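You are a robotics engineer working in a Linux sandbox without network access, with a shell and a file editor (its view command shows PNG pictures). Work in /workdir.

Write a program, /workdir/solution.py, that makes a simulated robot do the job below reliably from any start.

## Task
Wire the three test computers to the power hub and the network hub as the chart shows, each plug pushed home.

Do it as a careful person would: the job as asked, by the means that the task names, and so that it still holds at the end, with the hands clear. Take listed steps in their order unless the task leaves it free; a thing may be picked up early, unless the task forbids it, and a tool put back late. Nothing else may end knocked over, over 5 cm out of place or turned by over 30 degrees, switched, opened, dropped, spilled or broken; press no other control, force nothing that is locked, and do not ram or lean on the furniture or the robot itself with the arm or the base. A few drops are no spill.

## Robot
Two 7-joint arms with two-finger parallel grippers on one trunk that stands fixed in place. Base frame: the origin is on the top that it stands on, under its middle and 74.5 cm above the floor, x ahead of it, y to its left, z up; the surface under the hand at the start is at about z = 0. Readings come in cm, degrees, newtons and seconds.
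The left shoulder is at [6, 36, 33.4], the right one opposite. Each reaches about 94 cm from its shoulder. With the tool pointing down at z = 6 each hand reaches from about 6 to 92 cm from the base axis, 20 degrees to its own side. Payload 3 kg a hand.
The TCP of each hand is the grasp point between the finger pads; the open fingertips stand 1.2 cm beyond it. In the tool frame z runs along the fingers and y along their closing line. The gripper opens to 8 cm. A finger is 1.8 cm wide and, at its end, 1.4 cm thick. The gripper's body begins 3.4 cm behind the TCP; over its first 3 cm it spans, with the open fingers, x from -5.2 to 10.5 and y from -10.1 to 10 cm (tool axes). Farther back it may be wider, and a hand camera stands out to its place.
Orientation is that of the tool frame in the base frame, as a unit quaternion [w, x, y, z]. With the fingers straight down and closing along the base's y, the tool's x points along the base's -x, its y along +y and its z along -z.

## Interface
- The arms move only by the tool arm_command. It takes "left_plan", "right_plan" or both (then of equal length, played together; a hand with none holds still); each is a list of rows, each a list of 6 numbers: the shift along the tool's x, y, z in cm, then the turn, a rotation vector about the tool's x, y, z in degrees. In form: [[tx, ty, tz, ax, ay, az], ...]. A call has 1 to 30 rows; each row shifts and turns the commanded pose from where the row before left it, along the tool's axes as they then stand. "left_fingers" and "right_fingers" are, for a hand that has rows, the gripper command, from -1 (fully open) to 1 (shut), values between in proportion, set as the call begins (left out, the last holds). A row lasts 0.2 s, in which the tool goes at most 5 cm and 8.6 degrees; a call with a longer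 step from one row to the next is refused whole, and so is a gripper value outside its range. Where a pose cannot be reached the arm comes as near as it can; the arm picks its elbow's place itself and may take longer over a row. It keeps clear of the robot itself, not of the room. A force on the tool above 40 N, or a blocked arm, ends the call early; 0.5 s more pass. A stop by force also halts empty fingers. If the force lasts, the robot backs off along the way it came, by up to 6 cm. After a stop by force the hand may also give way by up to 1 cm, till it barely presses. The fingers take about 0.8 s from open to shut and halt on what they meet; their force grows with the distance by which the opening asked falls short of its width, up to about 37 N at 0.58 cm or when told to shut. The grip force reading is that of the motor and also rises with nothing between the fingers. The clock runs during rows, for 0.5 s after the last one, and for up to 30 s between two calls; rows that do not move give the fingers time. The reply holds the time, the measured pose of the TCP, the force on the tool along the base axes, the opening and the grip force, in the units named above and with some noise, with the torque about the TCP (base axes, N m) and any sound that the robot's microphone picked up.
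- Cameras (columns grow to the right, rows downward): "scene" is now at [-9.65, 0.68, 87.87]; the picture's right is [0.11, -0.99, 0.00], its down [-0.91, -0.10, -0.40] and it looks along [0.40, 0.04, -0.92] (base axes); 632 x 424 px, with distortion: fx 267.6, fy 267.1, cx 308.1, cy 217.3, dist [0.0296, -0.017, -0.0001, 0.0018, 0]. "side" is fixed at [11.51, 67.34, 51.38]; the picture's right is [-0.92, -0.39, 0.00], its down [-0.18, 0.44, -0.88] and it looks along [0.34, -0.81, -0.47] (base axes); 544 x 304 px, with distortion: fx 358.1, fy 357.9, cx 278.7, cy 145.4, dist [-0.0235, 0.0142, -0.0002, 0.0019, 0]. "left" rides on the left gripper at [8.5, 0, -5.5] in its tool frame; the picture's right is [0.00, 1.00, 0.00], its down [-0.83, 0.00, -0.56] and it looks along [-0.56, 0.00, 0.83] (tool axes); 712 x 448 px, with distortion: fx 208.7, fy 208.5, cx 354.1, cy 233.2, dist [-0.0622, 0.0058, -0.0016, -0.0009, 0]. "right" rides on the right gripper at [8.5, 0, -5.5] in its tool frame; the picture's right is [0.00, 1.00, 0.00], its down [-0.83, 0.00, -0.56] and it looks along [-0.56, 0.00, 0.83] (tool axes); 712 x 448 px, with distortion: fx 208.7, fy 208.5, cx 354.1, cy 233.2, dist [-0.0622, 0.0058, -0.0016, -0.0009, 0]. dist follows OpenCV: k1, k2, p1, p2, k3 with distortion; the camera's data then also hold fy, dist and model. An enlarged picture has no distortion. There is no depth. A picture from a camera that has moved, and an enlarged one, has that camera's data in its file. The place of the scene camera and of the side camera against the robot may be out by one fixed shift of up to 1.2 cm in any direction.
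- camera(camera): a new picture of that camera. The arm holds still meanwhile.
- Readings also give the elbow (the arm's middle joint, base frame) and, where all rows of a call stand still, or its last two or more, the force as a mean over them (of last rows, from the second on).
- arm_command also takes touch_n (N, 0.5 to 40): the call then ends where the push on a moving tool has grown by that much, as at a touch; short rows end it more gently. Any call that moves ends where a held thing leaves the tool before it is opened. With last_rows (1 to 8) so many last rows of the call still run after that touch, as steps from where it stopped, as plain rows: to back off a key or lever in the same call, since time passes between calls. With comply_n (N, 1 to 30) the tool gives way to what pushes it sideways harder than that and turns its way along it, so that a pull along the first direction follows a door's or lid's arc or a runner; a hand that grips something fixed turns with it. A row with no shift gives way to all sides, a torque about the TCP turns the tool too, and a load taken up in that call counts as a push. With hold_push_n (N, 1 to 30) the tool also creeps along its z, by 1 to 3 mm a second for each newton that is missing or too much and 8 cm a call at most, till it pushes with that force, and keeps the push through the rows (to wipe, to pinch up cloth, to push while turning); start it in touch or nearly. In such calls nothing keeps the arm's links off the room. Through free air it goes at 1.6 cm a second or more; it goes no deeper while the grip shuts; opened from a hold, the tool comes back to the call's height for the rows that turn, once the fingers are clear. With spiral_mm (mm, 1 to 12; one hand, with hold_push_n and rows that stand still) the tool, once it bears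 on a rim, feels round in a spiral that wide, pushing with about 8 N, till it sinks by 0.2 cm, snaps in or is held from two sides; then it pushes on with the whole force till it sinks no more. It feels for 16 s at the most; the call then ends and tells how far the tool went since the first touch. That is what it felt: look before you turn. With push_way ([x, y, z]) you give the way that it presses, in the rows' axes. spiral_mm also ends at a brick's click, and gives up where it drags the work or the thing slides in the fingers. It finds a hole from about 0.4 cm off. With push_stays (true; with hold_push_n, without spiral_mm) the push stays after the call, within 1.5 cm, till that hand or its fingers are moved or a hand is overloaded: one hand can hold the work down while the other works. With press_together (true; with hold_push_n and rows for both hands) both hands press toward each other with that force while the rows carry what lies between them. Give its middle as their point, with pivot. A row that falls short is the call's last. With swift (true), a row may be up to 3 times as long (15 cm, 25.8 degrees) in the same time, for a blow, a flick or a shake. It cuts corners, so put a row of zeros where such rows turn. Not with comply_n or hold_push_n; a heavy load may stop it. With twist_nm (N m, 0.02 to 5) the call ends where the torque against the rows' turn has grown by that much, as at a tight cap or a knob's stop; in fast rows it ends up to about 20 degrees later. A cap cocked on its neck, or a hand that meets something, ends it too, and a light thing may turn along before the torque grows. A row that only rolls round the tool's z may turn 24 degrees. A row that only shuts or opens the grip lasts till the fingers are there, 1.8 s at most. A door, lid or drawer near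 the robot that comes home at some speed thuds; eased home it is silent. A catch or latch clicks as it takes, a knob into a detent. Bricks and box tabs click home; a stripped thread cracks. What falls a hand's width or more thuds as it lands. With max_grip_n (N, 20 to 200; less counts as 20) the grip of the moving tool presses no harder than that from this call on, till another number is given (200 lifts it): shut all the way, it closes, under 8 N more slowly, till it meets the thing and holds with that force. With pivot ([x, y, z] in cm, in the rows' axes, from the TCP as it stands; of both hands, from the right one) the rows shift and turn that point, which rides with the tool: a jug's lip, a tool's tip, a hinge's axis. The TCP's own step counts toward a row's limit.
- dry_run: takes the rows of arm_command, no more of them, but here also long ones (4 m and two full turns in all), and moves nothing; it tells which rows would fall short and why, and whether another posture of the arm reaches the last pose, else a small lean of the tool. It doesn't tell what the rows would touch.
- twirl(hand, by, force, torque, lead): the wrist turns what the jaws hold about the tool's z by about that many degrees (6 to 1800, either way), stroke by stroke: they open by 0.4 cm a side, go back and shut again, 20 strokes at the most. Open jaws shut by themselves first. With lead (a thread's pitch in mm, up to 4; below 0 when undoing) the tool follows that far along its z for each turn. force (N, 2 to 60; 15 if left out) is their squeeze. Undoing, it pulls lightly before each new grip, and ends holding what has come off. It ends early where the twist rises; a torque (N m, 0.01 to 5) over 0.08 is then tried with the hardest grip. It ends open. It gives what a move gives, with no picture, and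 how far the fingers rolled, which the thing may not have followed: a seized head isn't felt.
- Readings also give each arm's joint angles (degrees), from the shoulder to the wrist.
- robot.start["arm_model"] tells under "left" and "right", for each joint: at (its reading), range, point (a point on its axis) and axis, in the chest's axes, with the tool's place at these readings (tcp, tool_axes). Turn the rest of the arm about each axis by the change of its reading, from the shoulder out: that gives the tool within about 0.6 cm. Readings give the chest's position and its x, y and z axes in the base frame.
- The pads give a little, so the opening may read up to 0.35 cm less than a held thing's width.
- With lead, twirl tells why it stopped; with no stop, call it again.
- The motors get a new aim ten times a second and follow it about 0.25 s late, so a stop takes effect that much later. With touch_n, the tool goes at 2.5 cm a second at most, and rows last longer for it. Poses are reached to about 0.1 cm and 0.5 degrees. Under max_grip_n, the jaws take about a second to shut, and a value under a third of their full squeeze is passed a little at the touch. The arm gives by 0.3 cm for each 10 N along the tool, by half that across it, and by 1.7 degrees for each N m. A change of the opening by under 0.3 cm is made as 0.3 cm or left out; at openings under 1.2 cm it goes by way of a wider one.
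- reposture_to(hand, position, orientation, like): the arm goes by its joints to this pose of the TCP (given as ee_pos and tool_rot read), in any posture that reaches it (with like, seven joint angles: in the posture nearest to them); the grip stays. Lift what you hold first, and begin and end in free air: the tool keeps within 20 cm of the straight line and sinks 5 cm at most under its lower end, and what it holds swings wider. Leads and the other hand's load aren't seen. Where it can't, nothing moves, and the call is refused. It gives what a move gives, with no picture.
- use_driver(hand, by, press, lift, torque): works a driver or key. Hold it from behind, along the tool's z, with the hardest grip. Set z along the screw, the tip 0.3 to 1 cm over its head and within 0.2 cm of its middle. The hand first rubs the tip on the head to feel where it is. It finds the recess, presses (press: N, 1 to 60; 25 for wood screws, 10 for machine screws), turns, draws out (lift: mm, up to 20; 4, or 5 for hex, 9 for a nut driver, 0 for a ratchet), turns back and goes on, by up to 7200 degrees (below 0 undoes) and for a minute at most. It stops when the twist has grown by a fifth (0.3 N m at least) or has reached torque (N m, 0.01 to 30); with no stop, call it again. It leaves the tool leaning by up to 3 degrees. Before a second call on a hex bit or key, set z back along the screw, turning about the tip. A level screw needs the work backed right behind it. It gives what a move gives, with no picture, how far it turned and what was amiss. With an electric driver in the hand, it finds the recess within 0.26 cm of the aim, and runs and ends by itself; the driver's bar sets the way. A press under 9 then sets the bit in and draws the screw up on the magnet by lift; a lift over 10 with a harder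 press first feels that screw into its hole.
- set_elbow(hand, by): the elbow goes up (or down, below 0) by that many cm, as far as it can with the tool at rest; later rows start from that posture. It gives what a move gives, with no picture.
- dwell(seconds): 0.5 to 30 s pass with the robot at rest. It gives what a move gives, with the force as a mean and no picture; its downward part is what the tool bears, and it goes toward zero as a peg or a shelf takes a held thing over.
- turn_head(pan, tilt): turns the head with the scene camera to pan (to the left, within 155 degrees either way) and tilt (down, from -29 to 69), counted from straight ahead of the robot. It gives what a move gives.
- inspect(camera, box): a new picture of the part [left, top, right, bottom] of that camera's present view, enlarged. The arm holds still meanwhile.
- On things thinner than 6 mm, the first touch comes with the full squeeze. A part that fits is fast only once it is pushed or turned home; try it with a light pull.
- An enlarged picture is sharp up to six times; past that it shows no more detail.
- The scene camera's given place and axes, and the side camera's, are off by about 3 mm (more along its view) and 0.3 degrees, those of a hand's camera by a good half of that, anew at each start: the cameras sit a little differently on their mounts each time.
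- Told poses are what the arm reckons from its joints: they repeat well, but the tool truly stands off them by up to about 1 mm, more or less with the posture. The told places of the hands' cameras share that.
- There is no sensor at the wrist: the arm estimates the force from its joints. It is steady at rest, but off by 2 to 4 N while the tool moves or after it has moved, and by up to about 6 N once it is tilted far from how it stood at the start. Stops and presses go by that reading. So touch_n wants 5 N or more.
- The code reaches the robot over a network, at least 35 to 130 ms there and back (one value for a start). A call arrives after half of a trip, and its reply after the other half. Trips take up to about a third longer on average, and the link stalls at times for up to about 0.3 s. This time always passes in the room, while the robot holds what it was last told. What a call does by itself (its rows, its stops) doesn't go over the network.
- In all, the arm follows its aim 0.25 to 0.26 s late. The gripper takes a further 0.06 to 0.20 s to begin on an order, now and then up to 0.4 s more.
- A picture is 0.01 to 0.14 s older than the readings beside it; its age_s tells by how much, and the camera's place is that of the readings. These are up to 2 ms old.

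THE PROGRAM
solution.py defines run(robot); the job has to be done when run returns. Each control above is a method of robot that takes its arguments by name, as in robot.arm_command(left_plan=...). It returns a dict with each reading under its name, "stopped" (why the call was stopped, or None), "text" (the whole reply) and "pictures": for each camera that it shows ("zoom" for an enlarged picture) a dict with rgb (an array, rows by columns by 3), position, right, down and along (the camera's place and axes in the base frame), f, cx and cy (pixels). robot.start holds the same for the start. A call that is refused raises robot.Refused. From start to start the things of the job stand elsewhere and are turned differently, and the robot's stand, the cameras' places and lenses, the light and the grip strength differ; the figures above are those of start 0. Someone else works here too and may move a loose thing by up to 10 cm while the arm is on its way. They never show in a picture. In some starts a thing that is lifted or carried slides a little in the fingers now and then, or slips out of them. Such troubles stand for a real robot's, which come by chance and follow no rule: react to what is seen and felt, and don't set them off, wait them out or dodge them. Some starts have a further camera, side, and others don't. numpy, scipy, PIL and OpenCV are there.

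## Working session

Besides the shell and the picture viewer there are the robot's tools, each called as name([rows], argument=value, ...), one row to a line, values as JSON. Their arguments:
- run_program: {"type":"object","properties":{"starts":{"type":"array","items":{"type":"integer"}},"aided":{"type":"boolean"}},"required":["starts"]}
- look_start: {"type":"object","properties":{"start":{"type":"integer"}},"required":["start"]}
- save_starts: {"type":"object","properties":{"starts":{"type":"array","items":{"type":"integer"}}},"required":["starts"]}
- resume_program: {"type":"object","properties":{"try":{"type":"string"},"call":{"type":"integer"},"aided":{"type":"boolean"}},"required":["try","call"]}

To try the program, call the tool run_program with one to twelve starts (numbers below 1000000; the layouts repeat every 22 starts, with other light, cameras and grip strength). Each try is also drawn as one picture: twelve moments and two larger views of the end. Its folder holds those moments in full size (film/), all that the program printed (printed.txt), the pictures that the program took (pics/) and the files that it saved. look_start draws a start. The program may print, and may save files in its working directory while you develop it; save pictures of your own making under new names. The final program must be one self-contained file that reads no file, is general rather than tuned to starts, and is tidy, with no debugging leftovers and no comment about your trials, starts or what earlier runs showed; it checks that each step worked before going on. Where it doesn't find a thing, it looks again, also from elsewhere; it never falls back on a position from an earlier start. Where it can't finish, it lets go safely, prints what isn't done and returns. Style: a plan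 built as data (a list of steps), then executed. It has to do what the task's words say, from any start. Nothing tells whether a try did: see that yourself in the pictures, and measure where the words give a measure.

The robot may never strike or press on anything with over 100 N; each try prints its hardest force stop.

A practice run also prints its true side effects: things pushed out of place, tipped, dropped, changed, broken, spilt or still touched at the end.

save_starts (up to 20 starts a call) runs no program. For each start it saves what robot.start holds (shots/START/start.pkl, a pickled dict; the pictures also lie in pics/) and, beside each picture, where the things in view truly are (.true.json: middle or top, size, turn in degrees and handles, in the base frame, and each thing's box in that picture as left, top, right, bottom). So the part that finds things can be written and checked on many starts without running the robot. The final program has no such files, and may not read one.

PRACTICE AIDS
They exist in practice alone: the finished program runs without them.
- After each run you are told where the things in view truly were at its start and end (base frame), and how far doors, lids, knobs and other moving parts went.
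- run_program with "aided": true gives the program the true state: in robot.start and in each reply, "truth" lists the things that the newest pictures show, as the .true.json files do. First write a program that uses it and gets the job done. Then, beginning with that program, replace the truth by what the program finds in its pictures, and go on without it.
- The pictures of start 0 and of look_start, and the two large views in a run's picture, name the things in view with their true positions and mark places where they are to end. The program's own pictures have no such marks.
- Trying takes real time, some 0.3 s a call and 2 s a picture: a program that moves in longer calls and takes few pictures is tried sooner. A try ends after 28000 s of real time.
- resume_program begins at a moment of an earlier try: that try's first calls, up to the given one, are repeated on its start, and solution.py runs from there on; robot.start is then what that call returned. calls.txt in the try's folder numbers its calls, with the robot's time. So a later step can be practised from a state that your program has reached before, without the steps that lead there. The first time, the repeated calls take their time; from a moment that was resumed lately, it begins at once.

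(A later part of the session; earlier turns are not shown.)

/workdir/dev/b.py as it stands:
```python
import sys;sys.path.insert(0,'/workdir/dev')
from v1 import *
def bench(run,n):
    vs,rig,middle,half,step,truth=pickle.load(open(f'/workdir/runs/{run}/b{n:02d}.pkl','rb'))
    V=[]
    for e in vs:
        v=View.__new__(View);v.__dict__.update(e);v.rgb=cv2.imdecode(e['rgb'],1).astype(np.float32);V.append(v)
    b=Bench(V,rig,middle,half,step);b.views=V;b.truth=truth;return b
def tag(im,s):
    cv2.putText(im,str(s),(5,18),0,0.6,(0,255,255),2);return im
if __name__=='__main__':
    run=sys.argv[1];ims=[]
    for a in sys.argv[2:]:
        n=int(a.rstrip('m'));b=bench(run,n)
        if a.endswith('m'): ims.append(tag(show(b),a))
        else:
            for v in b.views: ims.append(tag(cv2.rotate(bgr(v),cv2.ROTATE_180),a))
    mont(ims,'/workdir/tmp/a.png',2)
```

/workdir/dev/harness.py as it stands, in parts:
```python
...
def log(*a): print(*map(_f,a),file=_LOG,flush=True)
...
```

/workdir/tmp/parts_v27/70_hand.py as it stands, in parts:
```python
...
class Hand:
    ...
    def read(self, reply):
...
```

```bash
cd /workdir; grep -n "#3[2-9][0-9] \|#4[0-3][0-9] " runs/049_start238/log.txt | cut -c1-250; python dev/q.py 049_start238 12 12
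```

```text
182:      stop#320 it sank and bears again, or is held from two sides; the comm [38.84  4.72  5.54]
183:      spiral#320 [38.84  4.72  5.54]
184:      heard#320 snap [38.84  4.72  5.54]
185:  #323 push_in POWER 1 -> True
186:  #323 connect POWER 1-red 5 V -> True t=542 cpu=58 
188:  #327 loose_leads B51 yellow -> ((<yellow patch [ 36.7 -42.6] y36 s0.89 w1.48> <yellow patch [ 39.6 -46.5] y29 s0.71 w1.47>))
189:  #327 loose_ends -> (E(<yellow patch [ 36.7 -42.6] y36 s0.89 w1.48> yellow NET t0.3 False) E(<yellow patch [ 39.6 -46.5] y29 s0.71 w1.47> NETWORK 2 t9.4 False))
190:  #327 choose_draw B51 R <yellow patch [ 39.6 -46.5] y29 s0.71 w1.47> [-8.1  -2.18 -0.  ] -> None
191:  #327 choose_draw B51 R <yellow patch [ 36.7 -42.6] y36 s0.89 w1.48> [-8.1  -2.18 -0.  ] -> None
192:  #327 choose_draw B51 L <yellow patch [ 39.6 -46.5] y29 s0.71 w1.47> [-8.1  -2.18 -0.  ] -> None
193:  #327 choose_draw B51 L <yellow patch [ 36.7 -42.6] y36 s0.89 w1.48> [-8.1  -2.18 -0.  ] -> None
194:  #327 choose_grasp B51 L -> None
195:  #327 choose_grasp B51 R -> G([ 36.1 -43.    1.7] y66 p-10 r-5 o3.6 b0.7 direct c3.0)
196:  #329 look_closely -> (B52 <yellow patch [ 36.8 -42.4] y38 s0.95 w1.45>)
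197:  #329 choose_grasp B52 R -> G([ 34.2 -44.3   1.5] y23 p-10 r0 o2.4 b3.3 c4.9)
198:  #329 chosen <yellow patch [ 36.8 -42.4] y38 s0.95 w1.45> G([ 34.2 -44.3   1.5] y23 p-10 r0 o2.4 b3.3 c4.9) yellow NET right
199:  #331 still_there B53 -> True
200:  #334 pick_up -> True (0.36) -0.05
202:  #342 put_down P([ 33.  -46.1   1.5] y40 p-10 r0) 4.00 ->
203:  #345 loose_leads B54 yellow -> ((<yellow patch [ 35.3 -44.1] y35 s0.94 w1.47> <yellow patch [ 39.5 -46.5] y28 s0.72 w1.46>))
204:  #345 loose_ends -> (E(<yellow patch [ 35.3 -44.1] y35 s0.94 w1.47> yellow NET t0.3 False) E(<yellow patch [ 39.5 -46.5] y28 s0.72 w1.46> NETWORK 2 t10.6 False))
205:  #345 choose_draw B54 R <yellow patch [ 39.5 -46.5] y28 s0.72 w1.46> [-8.02  2.14 -0.  ] -> None
206:  #345 choose_draw B54 R <yellow patch [ 35.3 -44.1] y35 s0.94 w1.47> [-8.02  2.14 -0.  ] -> None
207:  #345 choose_draw B54 L <yellow patch [ 39.5 -46.5] y28 s0.72 w1.46> [-8.02  2.14 -0.  ] -> None
208:  #345 choose_draw B54 L <yellow patch [ 35.3 -44.1] y35 s0.94 w1.47> [-8.02  2.14 -0.  ] -> None
209:  #345 choose_grasp B54 L -> None
210:  #345 choose_grasp B54 R -> G([ 34.6 -44.3   1.9] y45 p-10 r-10 o2.7 b0.7 direct c2.0)
211:  #347 look_closely -> (B55 <yellow patch [ 35.4 -43.8] y37 s1.00 w1.45>)
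212:  #347 choose_grasp B55 R -> G([ 34.7 -44.1   1.9] y47 p-10 r-10 o2.6 b0.7 direct c2.0)
213:  #347 chosen <yellow patch [ 35.4 -43.8] y37 s1.00 w1.45> G([ 34.7 -44.1   1.9] y47 p-10 r-10 o2.6 b0.7 direct c2.0) yellow NET right
214:  #349 still_there B56 -> True
215:  #352 pick_up -> True (1.37) 0.13
217:      stop#361 touch [ 37.34 -18.79   5.46]
218:      stop#363 it sank and bears again, or is held from two sides; the comm [ 38.52 -18.76   5.64]
219:      spiral#363 [ 38.52 -18.76   5.64]
220:      heard#363 snap [ 38.52 -18.76   5.64]
221:  #366 push_in yellow NET -> True
222:  #370 loose_leads B58 yellow -> ((<yellow patch [ 37.8 -42.4] y-40 s0.99 w1.36> <yellow patch [ 40.1 -18.9] y0 s1.00 w0.00 @yellow NET>))
223:  #370 loose_ends -> (E(<yellow patch [ 37.8 -42.4] y-40 s0.99 w1.36> NETWORK 2 t0.0 False))
224:  #370 choose_grasp B58 L -> G([ 32.1 -37.9   1.5] y-35 p20 r-0 o2.0 b6.8 c14.7) in[-1.1 -1.1]
225:  #370 choose_grasp B58 R -> None
226:  #374 look_closely -> (B59 <yellow patch [ 37.9 -42.3] y-39 s1.00 w1.38>)
227:  #374 choose_grasp B59 L -> G([ 30.4 -36.5   1.4] y-39 p4 r-0 o1.3 b9.3 c16.3) in[-0.8 -0.9]
228:  #374 chosen <yellow patch [ 37.9 -42.3] y-39 s1.00 w1.38> G([ 30.4 -36.5   1.4] y-39 p4 r-0 o1.3 b9.3 c16.3) in[-0.8 -0.9] NETWORK 2 left
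229:  #376 still_there B60 -> True
230:  #387 pick_up -> False (0.07) 18.68
231:  #390 loose_leads B61 yellow -> ((<yellow patch [ 37.4 -41.9] y-40 s0.99 w1.31> <yellow patch [ 40.2 -18.9] y0 s1.00 w0.00 @yellow NET>))
232:  #390 loose_ends -> (E(<yellow patch [ 37.4 -41.9] y-40 s0.99 w1.31> NETWORK 2 t0.0 False))
233:  #390 choose_grasp B61 L -> G([ 31.9 -37.3   1.5] y-40 p12 r-0 o2.0 b6.8 c14.7) in[-1.  -1.2]
234:  #390 choose_grasp B61 R -> None
235:  #392 look_closely -> (B62 <yellow patch [ 37.6 -41.9] y-40 s1.00 w1.38>)
236:  #392 choose_grasp B62 L -> G([ 32.  -37.5   1.5] y-22 p12 r-0 o1.7 b6.8 c16.4) in[-0.6 -1.4]
237:  #392 chosen <yellow patch [ 37.6 -41.9] y-40 s1.00 w1.38> G([ 32.  -37.5   1.5] y-22 p12 r-0 o1.7 b6.8 c16.4) in[-0.6 -1.4] NETWORK 2 left
238:  #394 still_there B63 -> True
239:      stop#399 touch [ 32.01 -37.51   1.79]
240:  #405 pick_up -> False (0.07) 18.48
241:  #408 loose_leads B64 yellow -> ((<yellow patch [ 37.3 -41.8] y-41 s1.00 w1.32> <yellow patch [ 40.1 -18.9] y0 s1.00 w0.00 @yellow NET>))
242:  #408 loose_ends -> (E(<yellow patch [ 37.3 -41.8] y-41 s1.00 w1.32> NETWORK 2 t0.0 False))
243:  #408 choose_grasp B64 L -> G([ 33.1 -38.    1.5] y-28 p12 r-0 o2.4 b5.3 c16.0) in[-1.  -1.9]
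244:  #408 choose_grasp B64 R -> None
245:  #410 look_closely -> (B65 <yellow patch [ 37.5 -41.8] y-43 s1.00 w1.39>)
246:  #410 choose_grasp B65 L -> G([ 31.  -36.4   1.4] y-25 p4 r-0 o1.7 b8.3 c16.1) in[-0.4 -0.8]
247:  #410 chosen <yellow patch [ 37.5 -41.8] y-43 s1.00 w1.39> G([ 31.  -36.4   1.4] y-25 p4 r-0 o1.7 b8.3 c16.1) in[-0.4 -0.8] NETWORK 2 left
248:  #412 still_there B66 -> True
249:  #418 pick_up -> False () 18.64
250:  #422 loose_leads B67 yellow -> ((<yellow patch [ 36.9 -41.4] y-41 s0.98 w1.32> <yellow patch [ 40.2 -18.9] y0 s1.00 w0.00 @yellow NET>))
251:  #422 loose_ends -> (E(<yellow patch [ 36.9 -41.4] y-41 s0.98 w1.32> NETWORK 2 t0.0 False))
252:  #422 choose_grasp B67 L -> None
253:  #422 choose_grasp B67 R -> None
254:  #422 choose_end -> None
255:  #425 loose_leads B68 yellow -> ((<yellow patch [ 36.8 -41.4] y-44 s0.61 w0.46> <yellow patch [ 39.7 -19.8] y0 s1.00 w0.00 @yellow NET>))
256:  #425 loose_ends -> (E(<yellow patch [ 36.8 -41.4] y-44 s0.61 w0.46> NETWORK 2 t0.0 False))
257:  #425 choose_grasp B68 L -> None
258:  #425 choose_grasp B68 R -> None
259:  #425 choose_end -> None
260:  #429 loose_leads B69 yellow -> ((<yellow patch [ 36.9 -41.4] y-40 s0.82 w1.27> <yellow patch [ 39.7 -18.9] y0 s1.00 w0.00 @yellow NET>))
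261:  #429 loose_ends -> (E(<yellow patch [ 36.9 -41.4] y-40 s0.82 w1.27> NETWORK 2 t0.0 False))
262:  #429 choose_rake B69 L <yellow patch [ 36.9 -41.4] y-40 s0.82 w1.27> -> None None
263:  #429 choose_rake B69 R <yellow patch [ 36.9 -41.4] y-40 s0.82 w1.27> -> None None
264:  #429 choose_fetch B69 L <yellow patch [ 36.9 -41.4] y-40 s0.82 w1.27> -> None None
265:  #429 choose_fetch B69 R <yellow patch [ 36.9 -41.4] y-40 s0.82 w1.27> -> None None
266:  #429 choose_grasp B69 L -> None
267:  #429 choose_grasp B69 R -> None
268:  #429 choose_end -> None
269:  #433 loose_leads B70 yellow -> ((<yellow patch [ 36.8 -41.4] y-41 s0.77 w0.99> <yellow patch [ 40.4 -19.4] y0 s1.00 w0.00 @yellow NET>))
270:  #433 loose_ends -> (E(<yellow patch [ 36.8 -41.4] y-41 s0.77 w0.99> NETWORK 2 t0.0 False))
271:  #433 choose_rake B70 L <yellow patch [ 36.8 -41.4] y-41 s0.77 w0.99> -> None None
272:  #433 choose_rake B70 R <yellow patch [ 36.8 -41.4] y-41 s0.77 w0.99> -> None None
273:  #433 choose_fetch B70 L <yellow patch [ 36.8 -41.4] y-41 s0.77 w0.99> -> None None
274:  #433 choose_fetch B70 R <yellow patch [ 36.8 -41.4] y-41 s0.77 w0.99> -> None None
275:  #433 choose_grasp B70 L -> None
276:  #433 choose_grasp B70 R -> None
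277:  #433 choose_end -> None
278:  #437 loose_leads B71 yellow -> ((<yellow patch [ 36.9 -41.4] y-42 s0.99 w1.32> <yellow patch [ 40.2 -18.9] y0 s1.00 w0.00 @yellow NET>))
279:  #437 loose_ends -> (E(<yellow patch [ 36.9 -41.4] y-42 s0.99 w1.32> NETWORK 2 t0.0 False))
280:  #437 choose_rake B71 L <yellow patch [ 36.9 -41.4] y-42 s0.99 w1.32> -> None None
281:  #437 choose_rake B71 R <yellow patch [ 36.9 -41.4] y-42 s0.99 w1.32> -> None None
282:  #437 choose_fetch B71 L <yellow patch [ 36.9 -41.4] y-42 s0.99 w1.32> -> None None
283:  #437 choose_fetch B71 R <yellow patch [ 36.9 -41.4] y-42 s0.99 w1.32> -> None None
284:  #437 choose_grasp B71 L -> None
285:  #437 choose_grasp B71 R -> None
286:  #437 choose_end -> None
287:  #437 connect yellow NET-NETWORK 2 -> False t=751 cpu=103 
35
```

View /workdir/tmp/a.png

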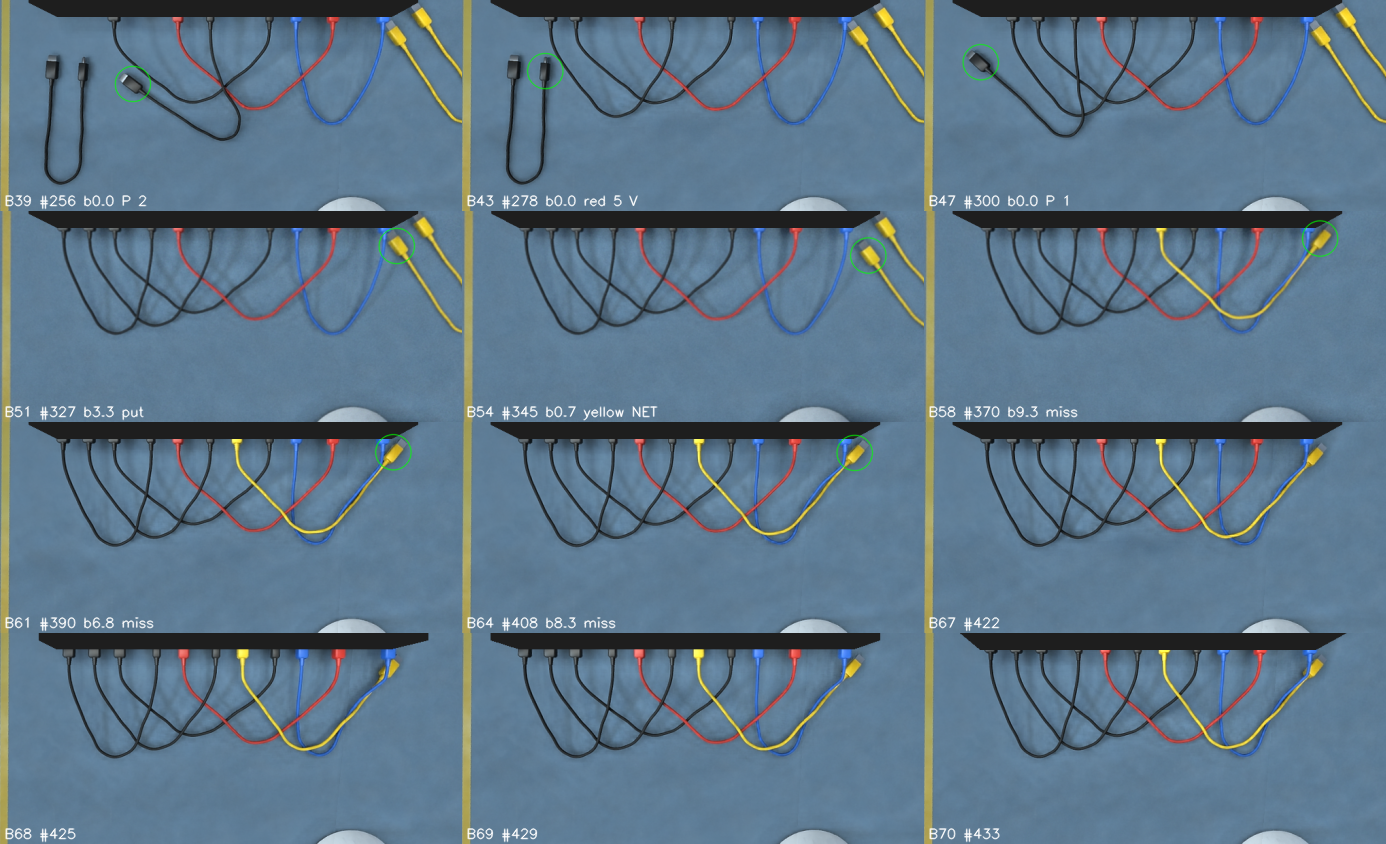

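```bash
cd /workdir; head -32 runs/049_start238/log.txt | cut -c1-220; echo; head -32 runs/042_start216/log.txt | cut -c1-220; grep -n "yellow" runs/042_start216/log.txt | grep "chosen\|choose_draw\|connect" | cut -c1-200;  python dev/q.py 042_start216 12 12
```

```text
  #9 calibrate right -> True [ 40.44 -17.03   4.14   0.05] [ 0.13  0.05 -0.08]
  #19 calibrate left -> True [ 40.51 -17.02   4.16   0.05] [ 0.16 -0.1   0.07]
  #21 check_seats -> 0
  #24 loose_leads B01 red -> ((<red patch [ 24.6 -21.8] y-14 s1.00 w1.40> <red patch [ 23.6 -26.5] y-14 s1.00 w1.44>))
  #24 loose_leads B01 yellow -> ((<yellow patch [ 36.6 -42.4] y36 s0.91 w1.54> <yellow patch [ 39.3 -46.2] y33 s0.68 w1.53>))
  #24 loose_leads B01 blue -> ((<blue patch [ 35.3 -21.6] y-15 s1.00 w1.54> <blue patch [ 34.1 -25.9] y-16 s1.00 w1.48>))
  #24 loose_leads B01 black -> ((<black round [26.7 -7.6] y-15 s0.98 w1.02> <black flat [27.9 -3.1] y-15 s0.94 w1.52>) (<black round [31.4  3.8] y-2 s0.97 w1.08> <black flat [31.7  8.3] y-3 s0.90 w1.47>) (<black round [ 
  #24 choose_draw B01 L <yellow patch [ 39.3 -46.2] y33 s0.68 w1.53> [-7.79  2.08 -0.  ] -> None
  #24 choose_draw B01 L <yellow patch [ 36.6 -42.4] y36 s0.91 w1.54> [-7.79  2.08 -0.  ] -> None
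  #24 choose_draw B01 R <yellow patch [ 39.3 -46.2] y33 s0.68 w1.53> [-7.79  2.08 -0.  ] -> None
  #24 choose_draw B01 R <yellow patch [ 36.6 -42.4] y36 s0.91 w1.54> [-7.79  2.08 -0.  ] -> None
  #24 choose_draw B01 L <blue patch [ 35.3 -21.6] y-15 s1.00 w1.54> [-3.81  0.5  -0.  ] -> G([ 31.  -20.4   1.4] y-15 p4 r-0 o2.0 b4.3 c1.5) leave
  #24 choose_draw B01 L <blue patch [ 34.1 -25.9] y-16 s1.00 w1.48> [-3.81  0.5  -0.  ] -> G([ 19.4 -18.    1.4] y-128 p4 r-0 o2.4 b19.3 c0.8) leave
  #24 choose_draw B01 R <blue patch [ 35.3 -21.6] y-15 s1.00 w1.54> [-3.81  0.5  -0.  ] -> G([ 31.4 -20.6   1.6] y-15 p-22 r-0 o2.0 b4.3 c2.0) leave
  #26 still_there B02 -> True
  #29 pick_up -> True (0.34) 0.02
  #39 loose_leads B03 red -> ((<red patch [ 24.6 -21.9] y-14 s1.00 w1.45> <red patch [ 23.6 -26.5] y-14 s1.00 w1.39>))
  #39 loose_leads B03 yellow -> ((<yellow patch [ 36.6 -42.4] y36 s0.91 w1.54> <yellow patch [ 39.3 -46.2] y33 s0.68 w1.58>))
  #39 loose_leads B03 blue -> ((<blue patch [ 30.7 -24.7] y-15 s1.00 w1.49> <blue patch [ 30.7 -18.6] y-19 s1.00 w1.44>))
  #39 loose_leads B03 black -> ((<black round [26.7 -7.6] y-15 s0.98 w1.02> <black flat [27.9 -3.2] y-15 s0.93 w1.52>) (<black round [ 36.  -11.9] y30 s0.99 w1.14> <black flat [34.6 -7.5] y29 s0.93 w1.58>) (<black round 
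  #39 choose_draw B03 L <yellow patch [ 39.3 -46.2] y33 s0.68 w1.58> [-7.78  2.08 -0.  ] -> None
  #39 choose_draw B03 L <yellow patch [ 36.6 -42.4] y36 s0.91 w1.54> [-7.78  2.08 -0.  ] -> None
  #39 choose_draw B03 R <yellow patch [ 39.3 -46.2] y33 s0.68 w1.58> [-7.78  2.08 -0.  ] -> None
  #39 choose_draw B03 R <yellow patch [ 36.6 -42.4] y36 s0.91 w1.54> [-7.78  2.08 -0.  ] -> None
  #39 choose_draw B03 L <black round [ 36.  -11.9] y30 s0.99 w1.14> [-4.45 -2.58 -0.  ] -> G([ 32.  -14.2   1.4] y30 p4 r0 o2.0 b4.3 c1.5) leave
  #39 choose_draw B03 L <black flat [34.6 -7.5] y29 s0.93 w1.58> [-4.45 -2.58 -0.  ] -> G([ 26.2 -11.6   1.4] y21 p4 r0 o2.0 b9.3 c1.5) leave
  #39 choose_draw B03 R <black round [ 36.  -11.9] y30 s0.99 w1.14> [-4.45 -2.58 -0.  ] -> G([ 32.2 -14.    1.5] y30 p-10 r0 o2.0 b4.3 c1.8) leave
  #41 still_there B04 -> True
  #44 pick_up -> True (0.30) 0.03
  #53 loose_leads B05 red -> ((<red patch [ 24.6 -21.9] y-14 s1.00 w1.50> <red patch [ 23.6 -26.5] y-14 s1.00 w1.44>))
  #53 loose_leads B05 yellow -> ((<yellow patch [ 36.6 -42.4] y36 s0.91 w1.53> <yellow patch [ 39.3 -46.2] y33 s0.68 w1.52>))
  #53 loose_leads B05 blue -> ((<blue patch [ 30.3 -19.8] y-23 s1.00 w1.45> <blue patch [ 30.6 -24.7] y-16 s1.00 w1.48>))

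  #9 calibrate right -> True [ 40.39 -16.99   4.15  -0.01] [0.   0.13 0.21]
  #19 calibrate left -> True [ 40.38 -17.05   4.14   0.03] [ 0.08  0.01 -0.12]
  #21 check_seats -> 0
  #24 loose_leads B01 red -> ((<red patch [ 24.5 -22. ] y-14 s1.00 w1.45> <red patch [ 23.5 -26.6] y-13 s1.00 w1.44>))
  #24 loose_leads B01 yellow -> ((<yellow patch [ 36.6 -42.6] y37 s0.88 w1.54> <yellow patch [ 39.4 -46.5] y29 s0.70 w1.52>))
  #24 loose_leads B01 blue -> ((<blue patch [ 35.3 -21.8] y-15 s1.00 w1.53> <blue patch [ 34.  -26.1] y-16 s1.00 w1.48>))
  #24 loose_leads B01 black -> ((<black round [ 35.8 -12.1] y30 s0.98 w1.10> <black flat [34.4 -7.6] y28 s0.92 w1.54>) (<black round [31.3  3.6] y-2 s0.96 w1.04> <black flat [31.5  8.1] y-3 s0.89 w1.43>) (<black flat [27
  #24 choose_draw B01 L <yellow patch [ 39.4 -46.5] y29 s0.70 w1.52> [-7.99  2.14 -0.  ] -> None
  #24 choose_draw B01 L <yellow patch [ 36.6 -42.6] y37 s0.88 w1.54> [-7.99  2.14 -0.  ] -> None
  #24 choose_draw B01 R <yellow patch [ 39.4 -46.5] y29 s0.70 w1.52> [-7.99  2.14 -0.  ] -> None
  #24 choose_draw B01 R <yellow patch [ 36.6 -42.6] y37 s0.88 w1.54> [-7.99  2.14 -0.  ] -> None
  #24 choose_draw B01 L <blue patch [ 35.3 -21.8] y-15 s1.00 w1.53> [-3.87  0.51 -0.  ] -> G([ 30.9 -20.6   1.4] y-13 p4 r-0 o2.0 b4.3 c1.5) leave
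  #24 choose_draw B01 L <blue patch [ 34.  -26.1] y-16 s1.00 w1.48> [-3.87  0.51 -0.  ] -> G([ 19.8 -18.2   1.4] y-138 p4 r-0 o2.4 b19.3 c1.0) in[-0.2 -0.2] leave
  #24 choose_draw B01 R <blue patch [ 35.3 -21.8] y-15 s1.00 w1.53> [-3.87  0.51 -0.  ] -> G([ 31.4 -20.7   1.6] y-13 p-22 r-0 o2.0 b4.3 c2.0) leave
  #26 still_there B02 -> True
  #29 pick_up -> True (0.33) -0.04
  #37 loose_leads B03 red -> ((<red patch [ 24.3 -22.5] y-16 s1.00 w1.44> <red patch [ 23.5 -26.7] y-14 s1.00 w1.44>))
  #37 loose_leads B03 yellow -> ((<yellow patch [ 36.6 -42.6] y37 s0.89 w1.59> <yellow patch [ 39.4 -46.6] y29 s0.70 w1.52>))
  #37 loose_leads B03 blue -> ((<blue patch [ 32.  -21.2] y-23 s1.00 w1.54> <blue patch [ 33.  -25.5] y-15 s1.00 w1.48>))
  #37 loose_leads B03 black -> ((<black round [31.3  3.6] y-2 s0.96 w1.04> <black flat [31.5  8.1] y-3 s0.90 w1.48>) (<black round [ 35.8 -12.1] y29 s0.97 w1.14> <black flat [34.4 -7.7] y28 s0.94 w1.53>) (<black round [2
  #37 choose_draw B03 L <yellow patch [ 39.4 -46.6] y29 s0.70 w1.52> [-7.98  2.13 -0.  ] -> None
  #37 choose_draw B03 L <yellow patch [ 36.6 -42.6] y37 s0.89 w1.59> [-7.98  2.13 -0.  ] -> None
  #37 choose_draw B03 R <yellow patch [ 39.4 -46.6] y29 s0.70 w1.52> [-7.98  2.13 -0.  ] -> None
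  #37 choose_draw B03 R <yellow patch [ 36.6 -42.6] y37 s0.89 w1.59> [-7.98  2.13 -0.  ] -> None
  #37 choose_draw B03 L <black round [ 35.8 -12.1] y29 s0.97 w1.14> [-4.45 -2.57 -0.  ] -> G([ 20.  -15.3   1.4] y-100 p4 r-0 o2.0 b19.3 c0.5) leave
  #39 still_there B04 -> True
  #42 pick_up -> True (0.38) 0.02
  #50 loose_leads B05 red -> ((<red patch [ 24.3 -22.6] y-9 s1.00 w1.44> <red patch [ 23.5 -26.7] y-14 s1.00 w1.44>))
  #50 loose_leads B05 yellow -> ((<yellow patch [ 36.5 -42.6] y37 s0.89 w1.58> <yellow patch [ 39.3 -46.5] y29 s0.70 w1.57>))
  #50 loose_leads B05 blue -> ((<blue patch [ 32.9 -25.4] y-14 s1.00 w1.48> <blue patch [ 32.3 -21.3] y-18 s1.00 w1.48>))
  #50 loose_leads B05 black -> ((<black round [31.2  3.6] y-2 s0.97 w0.99> <black flat [31.5  8.1] y-2 s0.92 w1.43>) (<black flat [27.8 -3.4] y-15 s0.93 w1.47> <black round [26.5 -7.7] y-13 s0.56 w1.03>) (<black round [ 
  #50 choose_draw B05 L <yellow patch [ 39.3 -46.5] y29 s0.70 w1.57> [-7.96  2.13 -0.  ] -> None
8:  #24 choose_draw B01 L <yellow patch [ 39.4 -46.5] y29 s0.70 w1.52> [-7.99  2.14 -0.  ] -> None
9:  #24 choose_draw B01 L <yellow patch [ 36.6 -42.6] y37 s0.88 w1.54> [-7.99  2.14 -0.  ] -> None
10:  #24 choose_draw B01 R <yellow patch [ 39.4 -46.5] y29 s0.70 w1.52> [-7.99  2.14 -0.  ] -> None
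11:  #24 choose_draw B01 R <yellow patch [ 36.6 -42.6] y37 s0.88 w1.54> [-7.99  2.14 -0.  ] -> None
21:  #37 choose_draw B03 L <yellow patch [ 39.4 -46.6] y29 s0.70 w1.52> [-7.98  2.13 -0.  ] -> None
22:  #37 choose_draw B03 L <yellow patch [ 36.6 -42.6] y37 s0.89 w1.59> [-7.98  2.13 -0.  ] -> None
23:  #37 choose_draw B03 R <yellow patch [ 39.4 -46.6] y29 s0.70 w1.52> [-7.98  2.13 -0.  ] -> None
24:  #37 choose_draw B03 R <yellow patch [ 36.6 -42.6] y37 s0.89 w1.59> [-7.98  2.13 -0.  ] -> None
32:  #50 choose_draw B05 L <yellow patch [ 39.3 -46.5] y29 s0.70 w1.57> [-7.96  2.13 -0.  ] -> None
33:  #50 choose_draw B05 L <yellow patch [ 36.5 -42.6] y37 s0.89 w1.58> [-7.96  2.13 -0.  ] -> None
34:  #50 choose_draw B05 R <yellow patch [ 39.3 -46.5] y29 s0.70 w1.57> [-7.96  2.13 -0.  ] -> None
35:  #50 choose_draw B05 R <yellow patch [ 36.5 -42.6] y37 s0.89 w1.58> [-7.96  2.13 -0.  ] -> None
152:  #261 chosen <black round [26.9 -7.8] y-17 s0.85 w1.15> G([26.7 -7.8  1.4] y-17 p4 r-0 o2.0 b0.0 direct c0.0) leave yellow 5 V left
173:  #303 connect POWER 2-yellow 5 V -> True t=540 cpu=57 
205:  #355 choose_draw B56 R <yellow patch [ 39.6 -46.5] y29 s0.70 w1.51> [-8.17 -2.19 -0.  ] -> None
206:  #355 choose_draw B56 R <yellow patch [ 36.7 -42.6] y37 s0.87 w1.53> [-8.17 -2.19 -0.  ] -> None
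207:  #355 choose_draw B56 L <yellow patch [ 39.6 -46.5] y29 s0.70 w1.51> [-8.17 -2.19 -0.  ] -> None
208:  #355 choose_draw B56 L <yellow patch [ 36.7 -42.6] y37 s0.87 w1.53> [-8.17 -2.19 -0.  ] -> None
213:  #357 chosen <yellow patch [ 36.7 -42.3] y38 s0.96 w1.45> G([ 33.3 -44.9   1.5] y23 p-10 r0 o2.4 b4.3 c5.1) yellow NET right
220:  #372 choose_draw B59 R <yellow patch [ 38.1 -47.4] y41 s0.89 w1.48> [-6.75  1.81 -0.  ] -> None
221:  #372 choose_draw B59 R <yellow patch [ 35.4 -47. ] y39 s0.88 w1.60> [-6.75  1.81 -0.  ] -> None
222:  #372 choose_draw B59 L <yellow patch [ 38.1 -47.4] y41 s0.89 w1.48> [-6.75  1.81 -0.  ] -> None
223:  #372 choose_draw B59 L <yellow patch [ 35.4 -47. ] y39 s0.88 w1.60> [-6.75  1.81 -0.  ] -> None
227:  #374 chosen <yellow patch [ 35.5 -46.8] y38 s0.99 w1.45> G([ 35.  -47.1   1.8] y28 p-16 r-5 o2.6 b0.7 direct c2.7) in[-0.4  0.8] leave yellow NET right
239:  #401 chosen <yellow patch [ 36.  -42.9] y-46 s1.00 w1.45> G([ 35.3 -42.6   2.1] y-76 p-16 r10 o3.6 b0.7 direct c3.7) NETWORK 2 right
245:  #418 connect yellow NET-NETWORK 2 -> True t=748 cpu=81 
20
```

View /workdir/tmp/a.png

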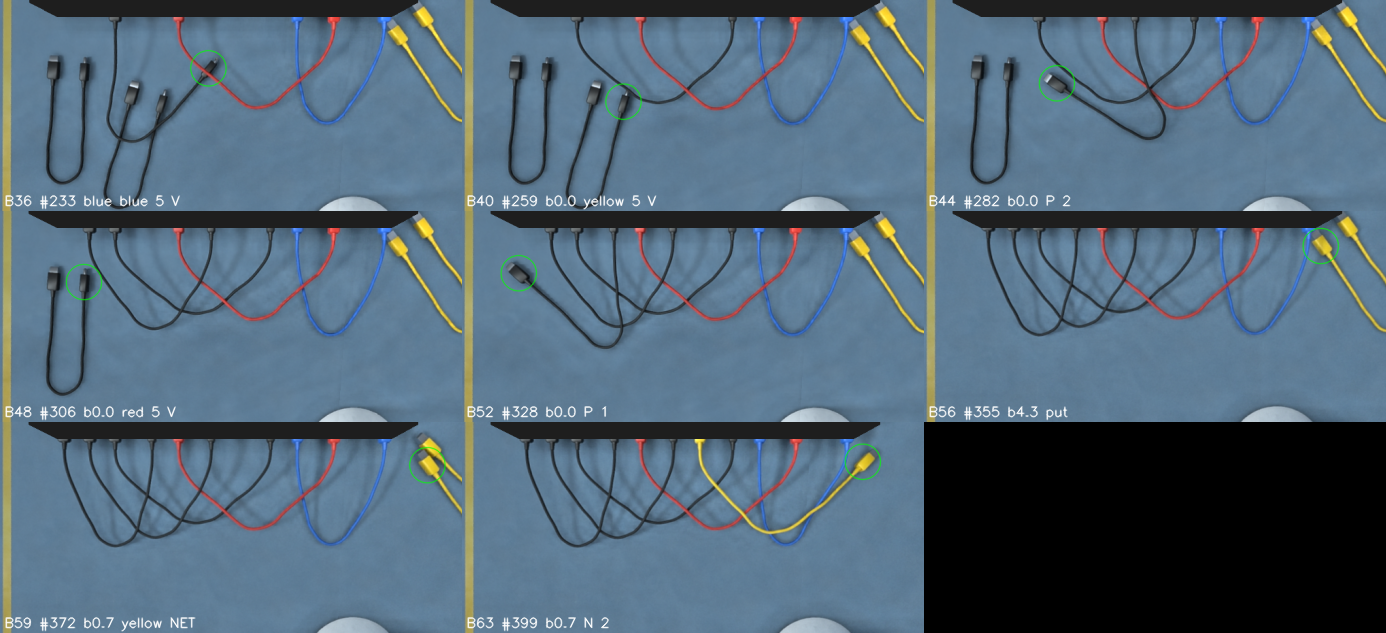

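```bash
cd /workdir; grep -n "#1[89][0-9] \|#2[0-5][0-9] " runs/049_start146/log.txt | cut -c1-250; grep -m3 plan_wiring runs/049_start146/log.txt | cut -c1-400; python dev/q.py 049_start146 0 15
```

```text
96:  #181 pick_up -> True (1.40) -0.06
98:      heard#190 snap [ 38.85 -16.83   4.7 ]
99:  #193 push_in blue NET -> True
100:  #193 connect blue NET-NETWORK 3 -> True t=348 cpu=38 
102:  #197 loose_leads B28 yellow -> ((<yellow patch [ 31.3 -33.8] y-27 s0.99 w1.50> <yellow patch [ 31.8 -28.2] y-21 s0.92 w0.85>))
103:  #197 loose_ends -> (E(<yellow patch [ 31.8 -28.2] y-21 s0.92 w0.85> yellow NET t1.2 True) E(<yellow patch [ 31.3 -33.8] y-27 s0.99 w1.50> NETWORK 2 t9.8 False))
104:  #197 choose_swing B28 L <yellow patch [ 31.8 -28.2] y-21 s0.92 w0.85> -> G([ 21.6 -23.9   1.6] y-15 p-22 r-0 o2.0 b11.3 c4.0) in[-0.2 -0.6] leave P([ 17.6 -20.4   2.1] y39 p-22 r-0)
105:  #197 choose_swing B28 R <yellow patch [ 31.8 -28.2] y-21 s0.92 w0.85> -> None None
106:  #199 still_there B29 -> True
107:  #210 pick_up -> False (0.07) 18.49
108:  #213 loose_leads B30 yellow -> ((<yellow patch [ 31.2 -33.9] y-27 s0.99 w1.50> <yellow patch [ 31.8 -28.2] y-24 s0.93 w0.85>))
109:  #213 loose_ends -> (E(<yellow patch [ 31.8 -28.2] y-24 s0.93 w0.85> yellow NET t1.2 True) E(<yellow patch [ 31.2 -33.9] y-27 s0.99 w1.50> NETWORK 2 t9.8 False))
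110:  #213 choose_swing B30 L <yellow patch [ 31.8 -28.2] y-24 s0.93 w0.85> -> G([ 21.1 -23.6   1.6] y-11 p-30 r-0 o2.0 b12.3 c4.5) in[-0.2 -0.9] leave P([ 17.5 -20.4   2.1] y43 p-30 r-0)
111:  #213 choose_swing B30 R <yellow patch [ 31.8 -28.2] y-24 s0.93 w0.85> -> None None
112:  #215 still_there B31 -> True
113:      stop#220 touch [ 21.18 -23.68   1.86]
114:  #226 pick_up -> False (0.07) 18.39
115:  #229 loose_leads B32 yellow -> ((<yellow patch [ 31.3 -33.8] y-27 s0.99 w1.50> <yellow patch [ 31.9 -28.2] y-24 s0.94 w0.90>))
116:  #229 loose_ends -> (E(<yellow patch [ 31.9 -28.2] y-24 s0.94 w0.90> yellow NET t1.2 True) E(<yellow patch [ 31.3 -33.8] y-27 s0.99 w1.50> NETWORK 2 t9.7 False))
117:  #229 choose_grasp B32 L -> G([ 31.7 -28.1   1.4] y-24 p4 r-0 o2.2 b0.0 direct c1.4) in[0.5 1.1]
118:  #229 choose_grasp B32 R -> G([ 31.3 -28.2   2. ] y-34 p-22 r10 o2.6 b0.7 direct c3.8) in[0.7 1. ]
119:  #231 look_closely -> (B33 <yellow patch [ 32.  -28.6] y-27 s0.70 w0.94>)
120:  #231 choose_grasp B33 L -> G([ 31.7 -28.5   1.4] y-17 p4 r-0 o2.6 b0.0 direct c1.5) in[-0.4 -1.1]
121:  #231 chosen <yellow patch [ 32.  -28.6] y-27 s0.70 w0.94> G([ 31.7 -28.5   1.4] y-17 p4 r-0 o2.6 b0.0 direct c1.5) in[-0.4 -1.1] yellow NET left
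122:  #233 still_there B34 -> True
123:  #236 pick_up -> True (1.40) 0.03
124:      heard#238 pop [34.57 -8.84  7.42]
126:      heard#245 snap [39.12 -8.79  5.  ]
127:  #248 push_in yellow NET -> True
128:      heard#249 pop [31.9  -7.84 36.46]
  #89 plan_wiring -> ((POWER 3-blue 5 V [28.3  -3.83]) (blue NET-NETWORK 3 [ 29.31 -12.66]) (yellow NET-NETWORK 2 [ 31.46 -31.46]) (red NET-NETWORK 1 [ 27.58 -22.7 ]) (POWER 2-yellow 5 V [30.66  8.68]) (POWER 1-red 5 V [30.79 18.92]))
  #298 plan_wiring -> ((yellow NET-NETWORK 2 None) (red NET-NETWORK 1 [ 28.26 -21.87]) (blue NET-NETWORK 3 [37.56 -8.27]) (POWER 2-yellow 5 V [30.74  8.83]) (POWER 1-red 5 V [30.82 19.07]))
  #452 plan_wiring -> ((POWER 2-yellow 5 V [30.75  8.84]) (POWER 1-red 5 V [30.82 19.09]) (blue NET-NETWORK 3 [ 45.86 -19.58]))
43
```

View /workdir/tmp/a.png

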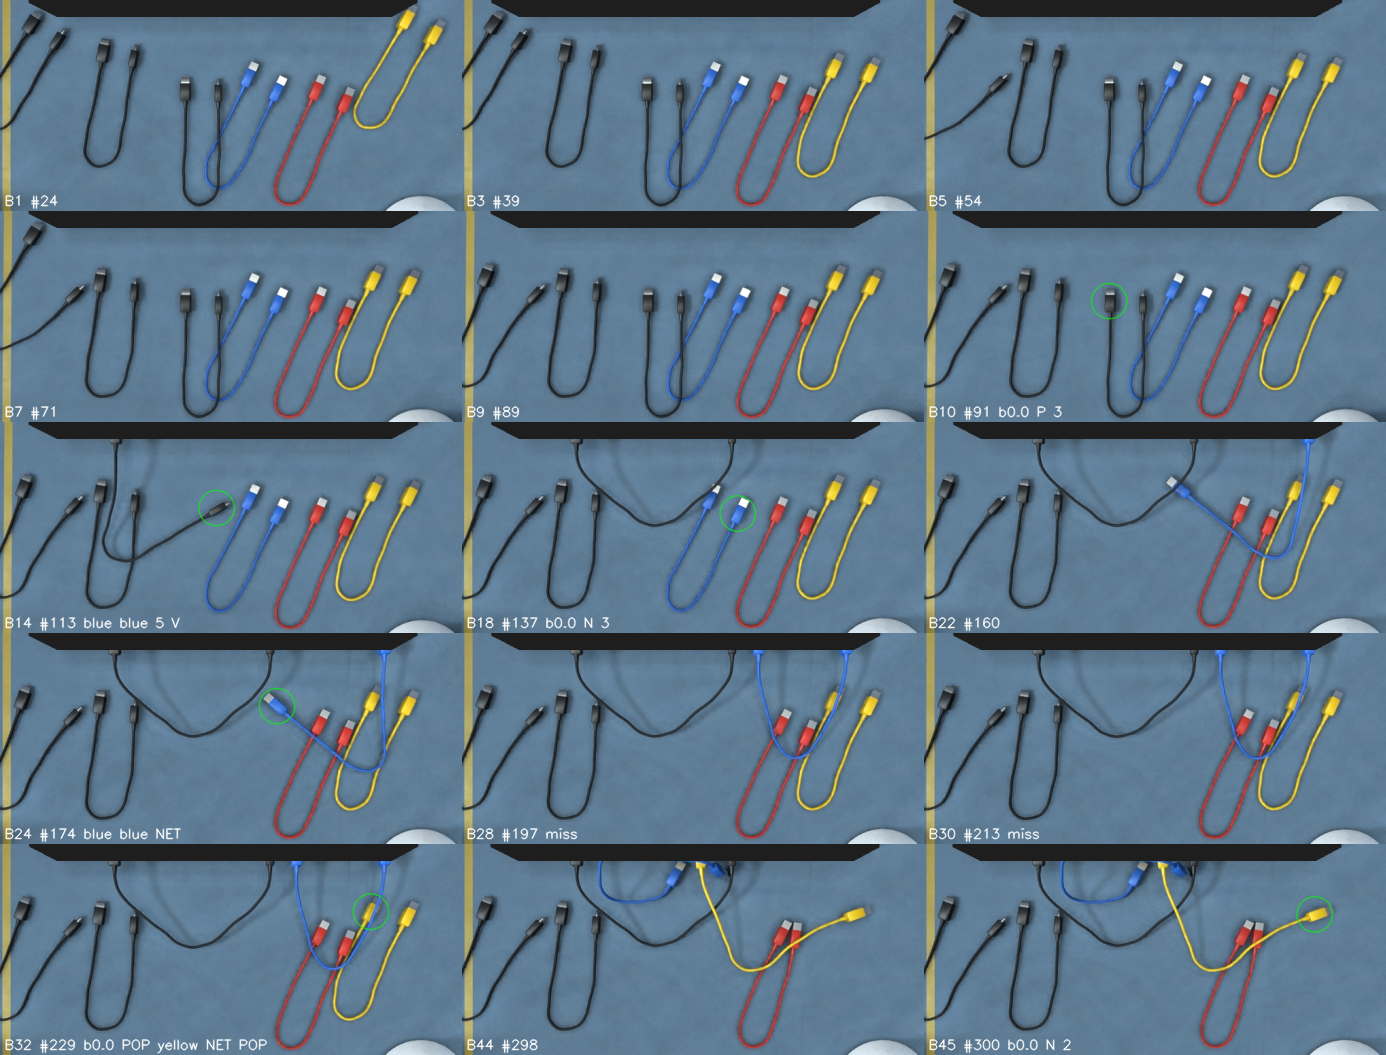

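```bash
cd /workdir; cat > tmp/t28.py <<'E'
import re,glob,collections
rows=[]
for d in sorted(glob.glob('/workdir/runs/0[34]*')):
    try: L=open(d+'/log.txt').read().split('\n')
    except: continue
    cands=[];chosen=None;stops=[];st=None
    for l in L:
        s=re.sub(r'\s+',' ',l.strip()).replace('[ ','[').replace(' ]',']')
        if 'loose_leads' in s: cands=[];chosen=None;stops=[];st=None
        m=re.search(r'(choose_draw|choose_swing|choose_fetch) B\d+ (\w) .*-> G\((\[.*?\]) y(\S+) p(\S+) r(\S+) o(\S+) b(\S+).*? c([\d.]+)\)( in\[.*?\])?',s)
        if m: cands.append(m.groups())
        m=re.search(r'(chosen) <.*G\((\[.*?\]) y(\S+) p(\S+) r(\S+) o(\S+) b(\S+).*? c([\d.]+)\)( in\[.*?\])?',s)
        if m: g=m.groups();chosen=(g[0],s.split()[-1][0].upper(),*g[1:])
        if 'touch' in s: stops.append(s.split()[-1].rstrip(']'))
        if 'still_there' in s: st=s.split()[-1]
        m=re.search(r'#(\d+) pick_up -> (\w+) \((.*?)\) (\S+)',s)
        if m:
            g=chosen or (cands and min(cands,key=lambda c:float(c[8])+0.0))
            if g and float(g[7])>2.3 and st!='False': rows.append((d.split('/')[-1],m[1],m[2],m[3],m[4],g,stops,len(cands)))
by=collections.defaultdict(lambda:[0,0])
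for r in rows:
    k=(r[5][4],bool(r[5][9]));by[k][r[2]=='False']+=1
for k in sorted(by,key=lambda k:(int(k[0]),k[1])): print(k,by[k])
for r in rows:
    if r[2]=='False': print(*r)
print('ok widths',[(r[5][4],r[3],r[4]) for r in rows if r[2]=='True' and int(r[5][4])<-5])
E
python tmp/t28.py; python dev/b.py 049_start146 29 31 33 34
```

```text
('-30', False) [13, 2]
('-30', True) [2, 1]
('-22', False) [19, 1]
('-22', True) [4, 1]
('-16', False) [26, 0]
('-16', True) [3, 1]
('-10', False) [31, 0]
('-4', False) [27, 1]
('-4', True) [4, 0]
('4', False) [196, 4]
('4', True) [15, 2]
('12', False) [22, 2]
('12', True) [7, 7]
('20', False) [10, 1]
('20', True) [1, 0]
030_start62 283 False 0.07 5.92 ('chosen', 'L', '[31.2 -10.2 1.5]', '-11', '12', '-0', '2.0', '6.8', '5.4', None) [] 0
030_start62 314 False 0.07 5.98 ('chosen', 'L', '[32.6 -10.4 1.5]', '-11', '20', '-0', '2.0', '5.3', '6.0', None) [] 0
036_start128 331 False 0.07 18.58 ('chosen', 'L', '[30.9 -30.4 1.5]', '23', '12', '0', '1.7', '6.8', '8.7', ' in[0.6 0.9]') [] 0
036_start128 463 False 0.07 18.54 ('chosen', 'L', '[29.4 -32.2 1.5]', '29', '12', '0', '1.7', '9.3', '9.7', ' in[0.5 -1.5]') ['1.8'] 0
036_start128 481 False 0.07 18.53 ('chosen', 'L', '[30. -31.2 1.5]', '28', '12', '0', '1.7', '8.3', '11.9', ' in[-0. 1.3]') [] 0
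036_start128 496 False 0.07 18.45 ('chosen', 'L', '[31.2 -30.3 1.5]', '21', '12', '0', '2.1', '6.8', '11.6', ' in[-0.1 0.3]') ['1.81'] 0
040_start172 658 False 1.55 0.07 0.07 18.30 ('chosen', 'L', '[31.5 -10.3 1.7]', '-237', '-16', '-5', '1.9', '2.5', '12.2', ' in[2. 0.2]') [] 0
041_start194 388 False 0.07 18.54 ('chosen', 'R', '[30.4 -1.2 1.5]', '15', '12', '0', '2.4', '9.3', '12.2', None) [] 0
041_start194 478 False 0.07 0.07 18.72 ('chosen', 'L', '[30.1 -3.4 1.4]', '8', '4', '0', '2.4', '8.3', '6.7', None) [] 0
042_start108 558 False 0.07 18.54 ('chosen', 'L', '[32.2 4.7 1.5]', '-4', '12', '-0', '2.7', '10.3', '27.1', ' in[-0.2 -2.1]') [] 0
043_start108 28 False 0.07 18.55 ('choose_fetch', 'R', '[32.6 8.8 1.5]', '21', '12', '0', '2.0', '16.3', '3.8', ' in[-0.2 0.6]') [] 1
044_start113 410 False 0.19 18.53 ('chosen', 'L', '[25.5 -34.1 1.6]', '10', '-22', '0', '2.0', '6.8', '6.2', None) [] 0
044_start113 439 False 0.19 18.37 ('choose_swing', 'L', '[23. -26.8 1.6]', '6', '-30', '0', '2.4', '8.3', '2.2', None) [] 1
044_start114 264 False 0.07 18.61 ('choose_swing', 'L', '[27.2 7.9 1.4]', '-117', '4', '-0', '2.0', '16.3', '2.5', None) [] 2
044_start114 277 False 0.07 18.61 ('choose_swing', 'L', '[27. 6.7 1.4]', '-103', '4', '-0', '2.0', '15.3', '2.3', None) [] 2
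044_start114 288 False  18.57 ('choose_swing', 'L', '[27.4 7.6 1.4]', '-121', '4', '-0', '2.0', '16.3', '2.4', None) ['1.95'] 2
044_start133 250 False 0.07 18.65 ('choose_draw', 'L', '[35.2 -19.6 1.4]', '43', '-4', '0', '1.7', '8.3', '2.5', None) [] 2
049_start146 210 False 0.07 18.49 ('choose_swing', 'L', '[21.6 -23.9 1.6]', '-15', '-22', '-0', '2.0', '11.3', '4.0', ' in[-0.2 -0.6]') [] 1
049_start146 226 False 0.07 18.39 ('choose_swing', 'L', '[21.1 -23.6 1.6]', '-11', '-30', '-0', '2.0', '12.3', '4.5', ' in[-0.2 -0.9]') ['1.86'] 1
049_start153 318 False 0.19 18.45 ('choose_swing', 'L', '[25.8 -27.6 1.6]', '34', '-30', '0', '2.0', '6.8', '1.7', None) [] 1
049_start238 387 False 0.07 18.68 ('chosen', 'L', '[30.4 -36.5 1.4]', '-39', '4', '-0', '1.3', '9.3', '16.3', ' in[-0.8 -0.9]') [] 0
049_start238 405 False 0.07 18.48 ('chosen', 'L', '[32. -37.5 1.5]', '-22', '12', '-0', '1.7', '6.8', '16.4', ' in[-0.6 -1.4]') ['1.79'] 0
049_start238 418 False  18.64 ('chosen', 'L', '[31. -36.4 1.4]', '-25', '4', '-0', '1.7', '8.3', '16.1', ' in[-0.4 -0.8]') [] 0
ok widths [('-10', '0.39', '0.07'), ('-16', '0.32', '0.04'), ('-10', '0.32', '0.04'), ('-22', '0.29', '0.02'), ('-10', '0.34', '-0.01'), ('-10', '0.34', '0.03'), ('-16', '0.37', '0.07'), ('-22', '0.25', '0.03'), ('-30', '0.27', '0.12'), ('-22', '0.27', '0.08'), ('-22', '1.39 0.27', '0.04'), ('-10', '0.35', '-0.01'), ('-30', '0.23', '0.05'), ('-22', '0.27', '0.03'), ('-10', '0.29', '-0.04'), ('-22', '0.33', '0.05'), ('-22', '0.30', '0.03'), ('-30', '0.20', '0.28'), ('-22', '0.30', '0.28'), ('-16', '0.30', '0.05'), ('-30', '0.26', '-0.03'), ('-10', '0.43', '-0.01'), ('-30', '0.39', '-0.00'), ('-22', '0.07 1.35 1.55 0.27', '0.06'), ('-22', '0.27', '0.16'), ('-30', '0.31', '0.33'), ('-16', '0.31', '-0.04'), ('-30', '0.27', '0.12'),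 ('-10', '0.35', '-0.00'), ('-16', '0.30', '0.05'), ('-16', '0.29', '0.11'), ('-10', '0.35', '-0.01'), ('-10', '0.37', '-0.07'), ('-22', '0.30', '0.05'), ('-16', '0.31', '-0.00'), ('-22', '0.31', '0.07'), ('-10', '0.32', '-0.00'), ('-16', '0.30', '-0.03'), ('-16', '0.30', '-0.00'), ('-16', '0.21', '0.15'), ('-16', '0.27', '0.04'), ('-30', '0.24', '-0.00'), ('-10', '0.32', '-0.03'), ('-22', '0.30', '0.08'), ('-22', '0.30', '-0.04'), ('-10', '0.32', '-0.02'), ('-10', '0.34', '-0.08'), ('-16', '0.28', '0.05'), ('-10', '0.36', '-0.04'), ('-16', '0.34', '0.03'), ('-22', '0.21', '0.01'), ('-30', '0.27', '-0.04'), ('-10', '0.34', '0.01'), ('-16', '0.27', '0.14'), ('-22', '0.21', '0.07'), ('-30', '0.31', '-0.01'), ('-10', '0.34', '-0.03'), ('-16', '0.30', '-0.04'), ('-16', '0.30', '0.07'), ('-22', '0.27', '0.00'), ('-10', '0.35', '-0.03'), ('-22', '0.31', '0.01'), ('-16', '0.36', '-0.01'), ('-10', '0.36', '0.05'), ('-16', '0.30', '0.02'), ('-16', '0.31', '-0.03'), ('-30', '0.21', '0.05'), ('-10', '0.35', '-0.09'), ('-10', '0.30', '0.04'), ('-10', '0.33', '-0.04'), ('-22', '0.22', '0.06'), ('-16', '0.29', '-0.01'), ('-22', '0.28', '0.02'), ('-10', '0.29', '0.06'), ('-10', '0.35', '-0.10'), ('-10', '0.29', '-0.00'), ('-22', '0.29', '-0.06'), ('-16', '0.34', '-0.04'), ('-16', '0.32', '0.01'), ('-16', '0.29', '0.03'), ('-16', '0.29', '0.06'), ('-30', '0.32', '-0.05'), ('-22', '0.29', '-0.01'), ('-16', '0.32', '0.04'), ('-10', '0.35', '-0.00'), ('-16', '0.32', '0.08'), ('-22', '0.27', '0.04'), ('-10', '0.33', '-0.01'), ('-10', '0.33', '0.03'), ('-16', '0.28', '0.06'), ('-10', '0.37', '0.03'), ('-10', '0.33', '0.05'), ('-30', '0.25', '-0.00'), ('-16', '0.35', '0.04'), ('-16', '0.31', '0.02'), ('-30', '0.31', '0.01'), ('-30', '0.25', '-0.01'), ('-10', '0.36', '-0.05')]
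```

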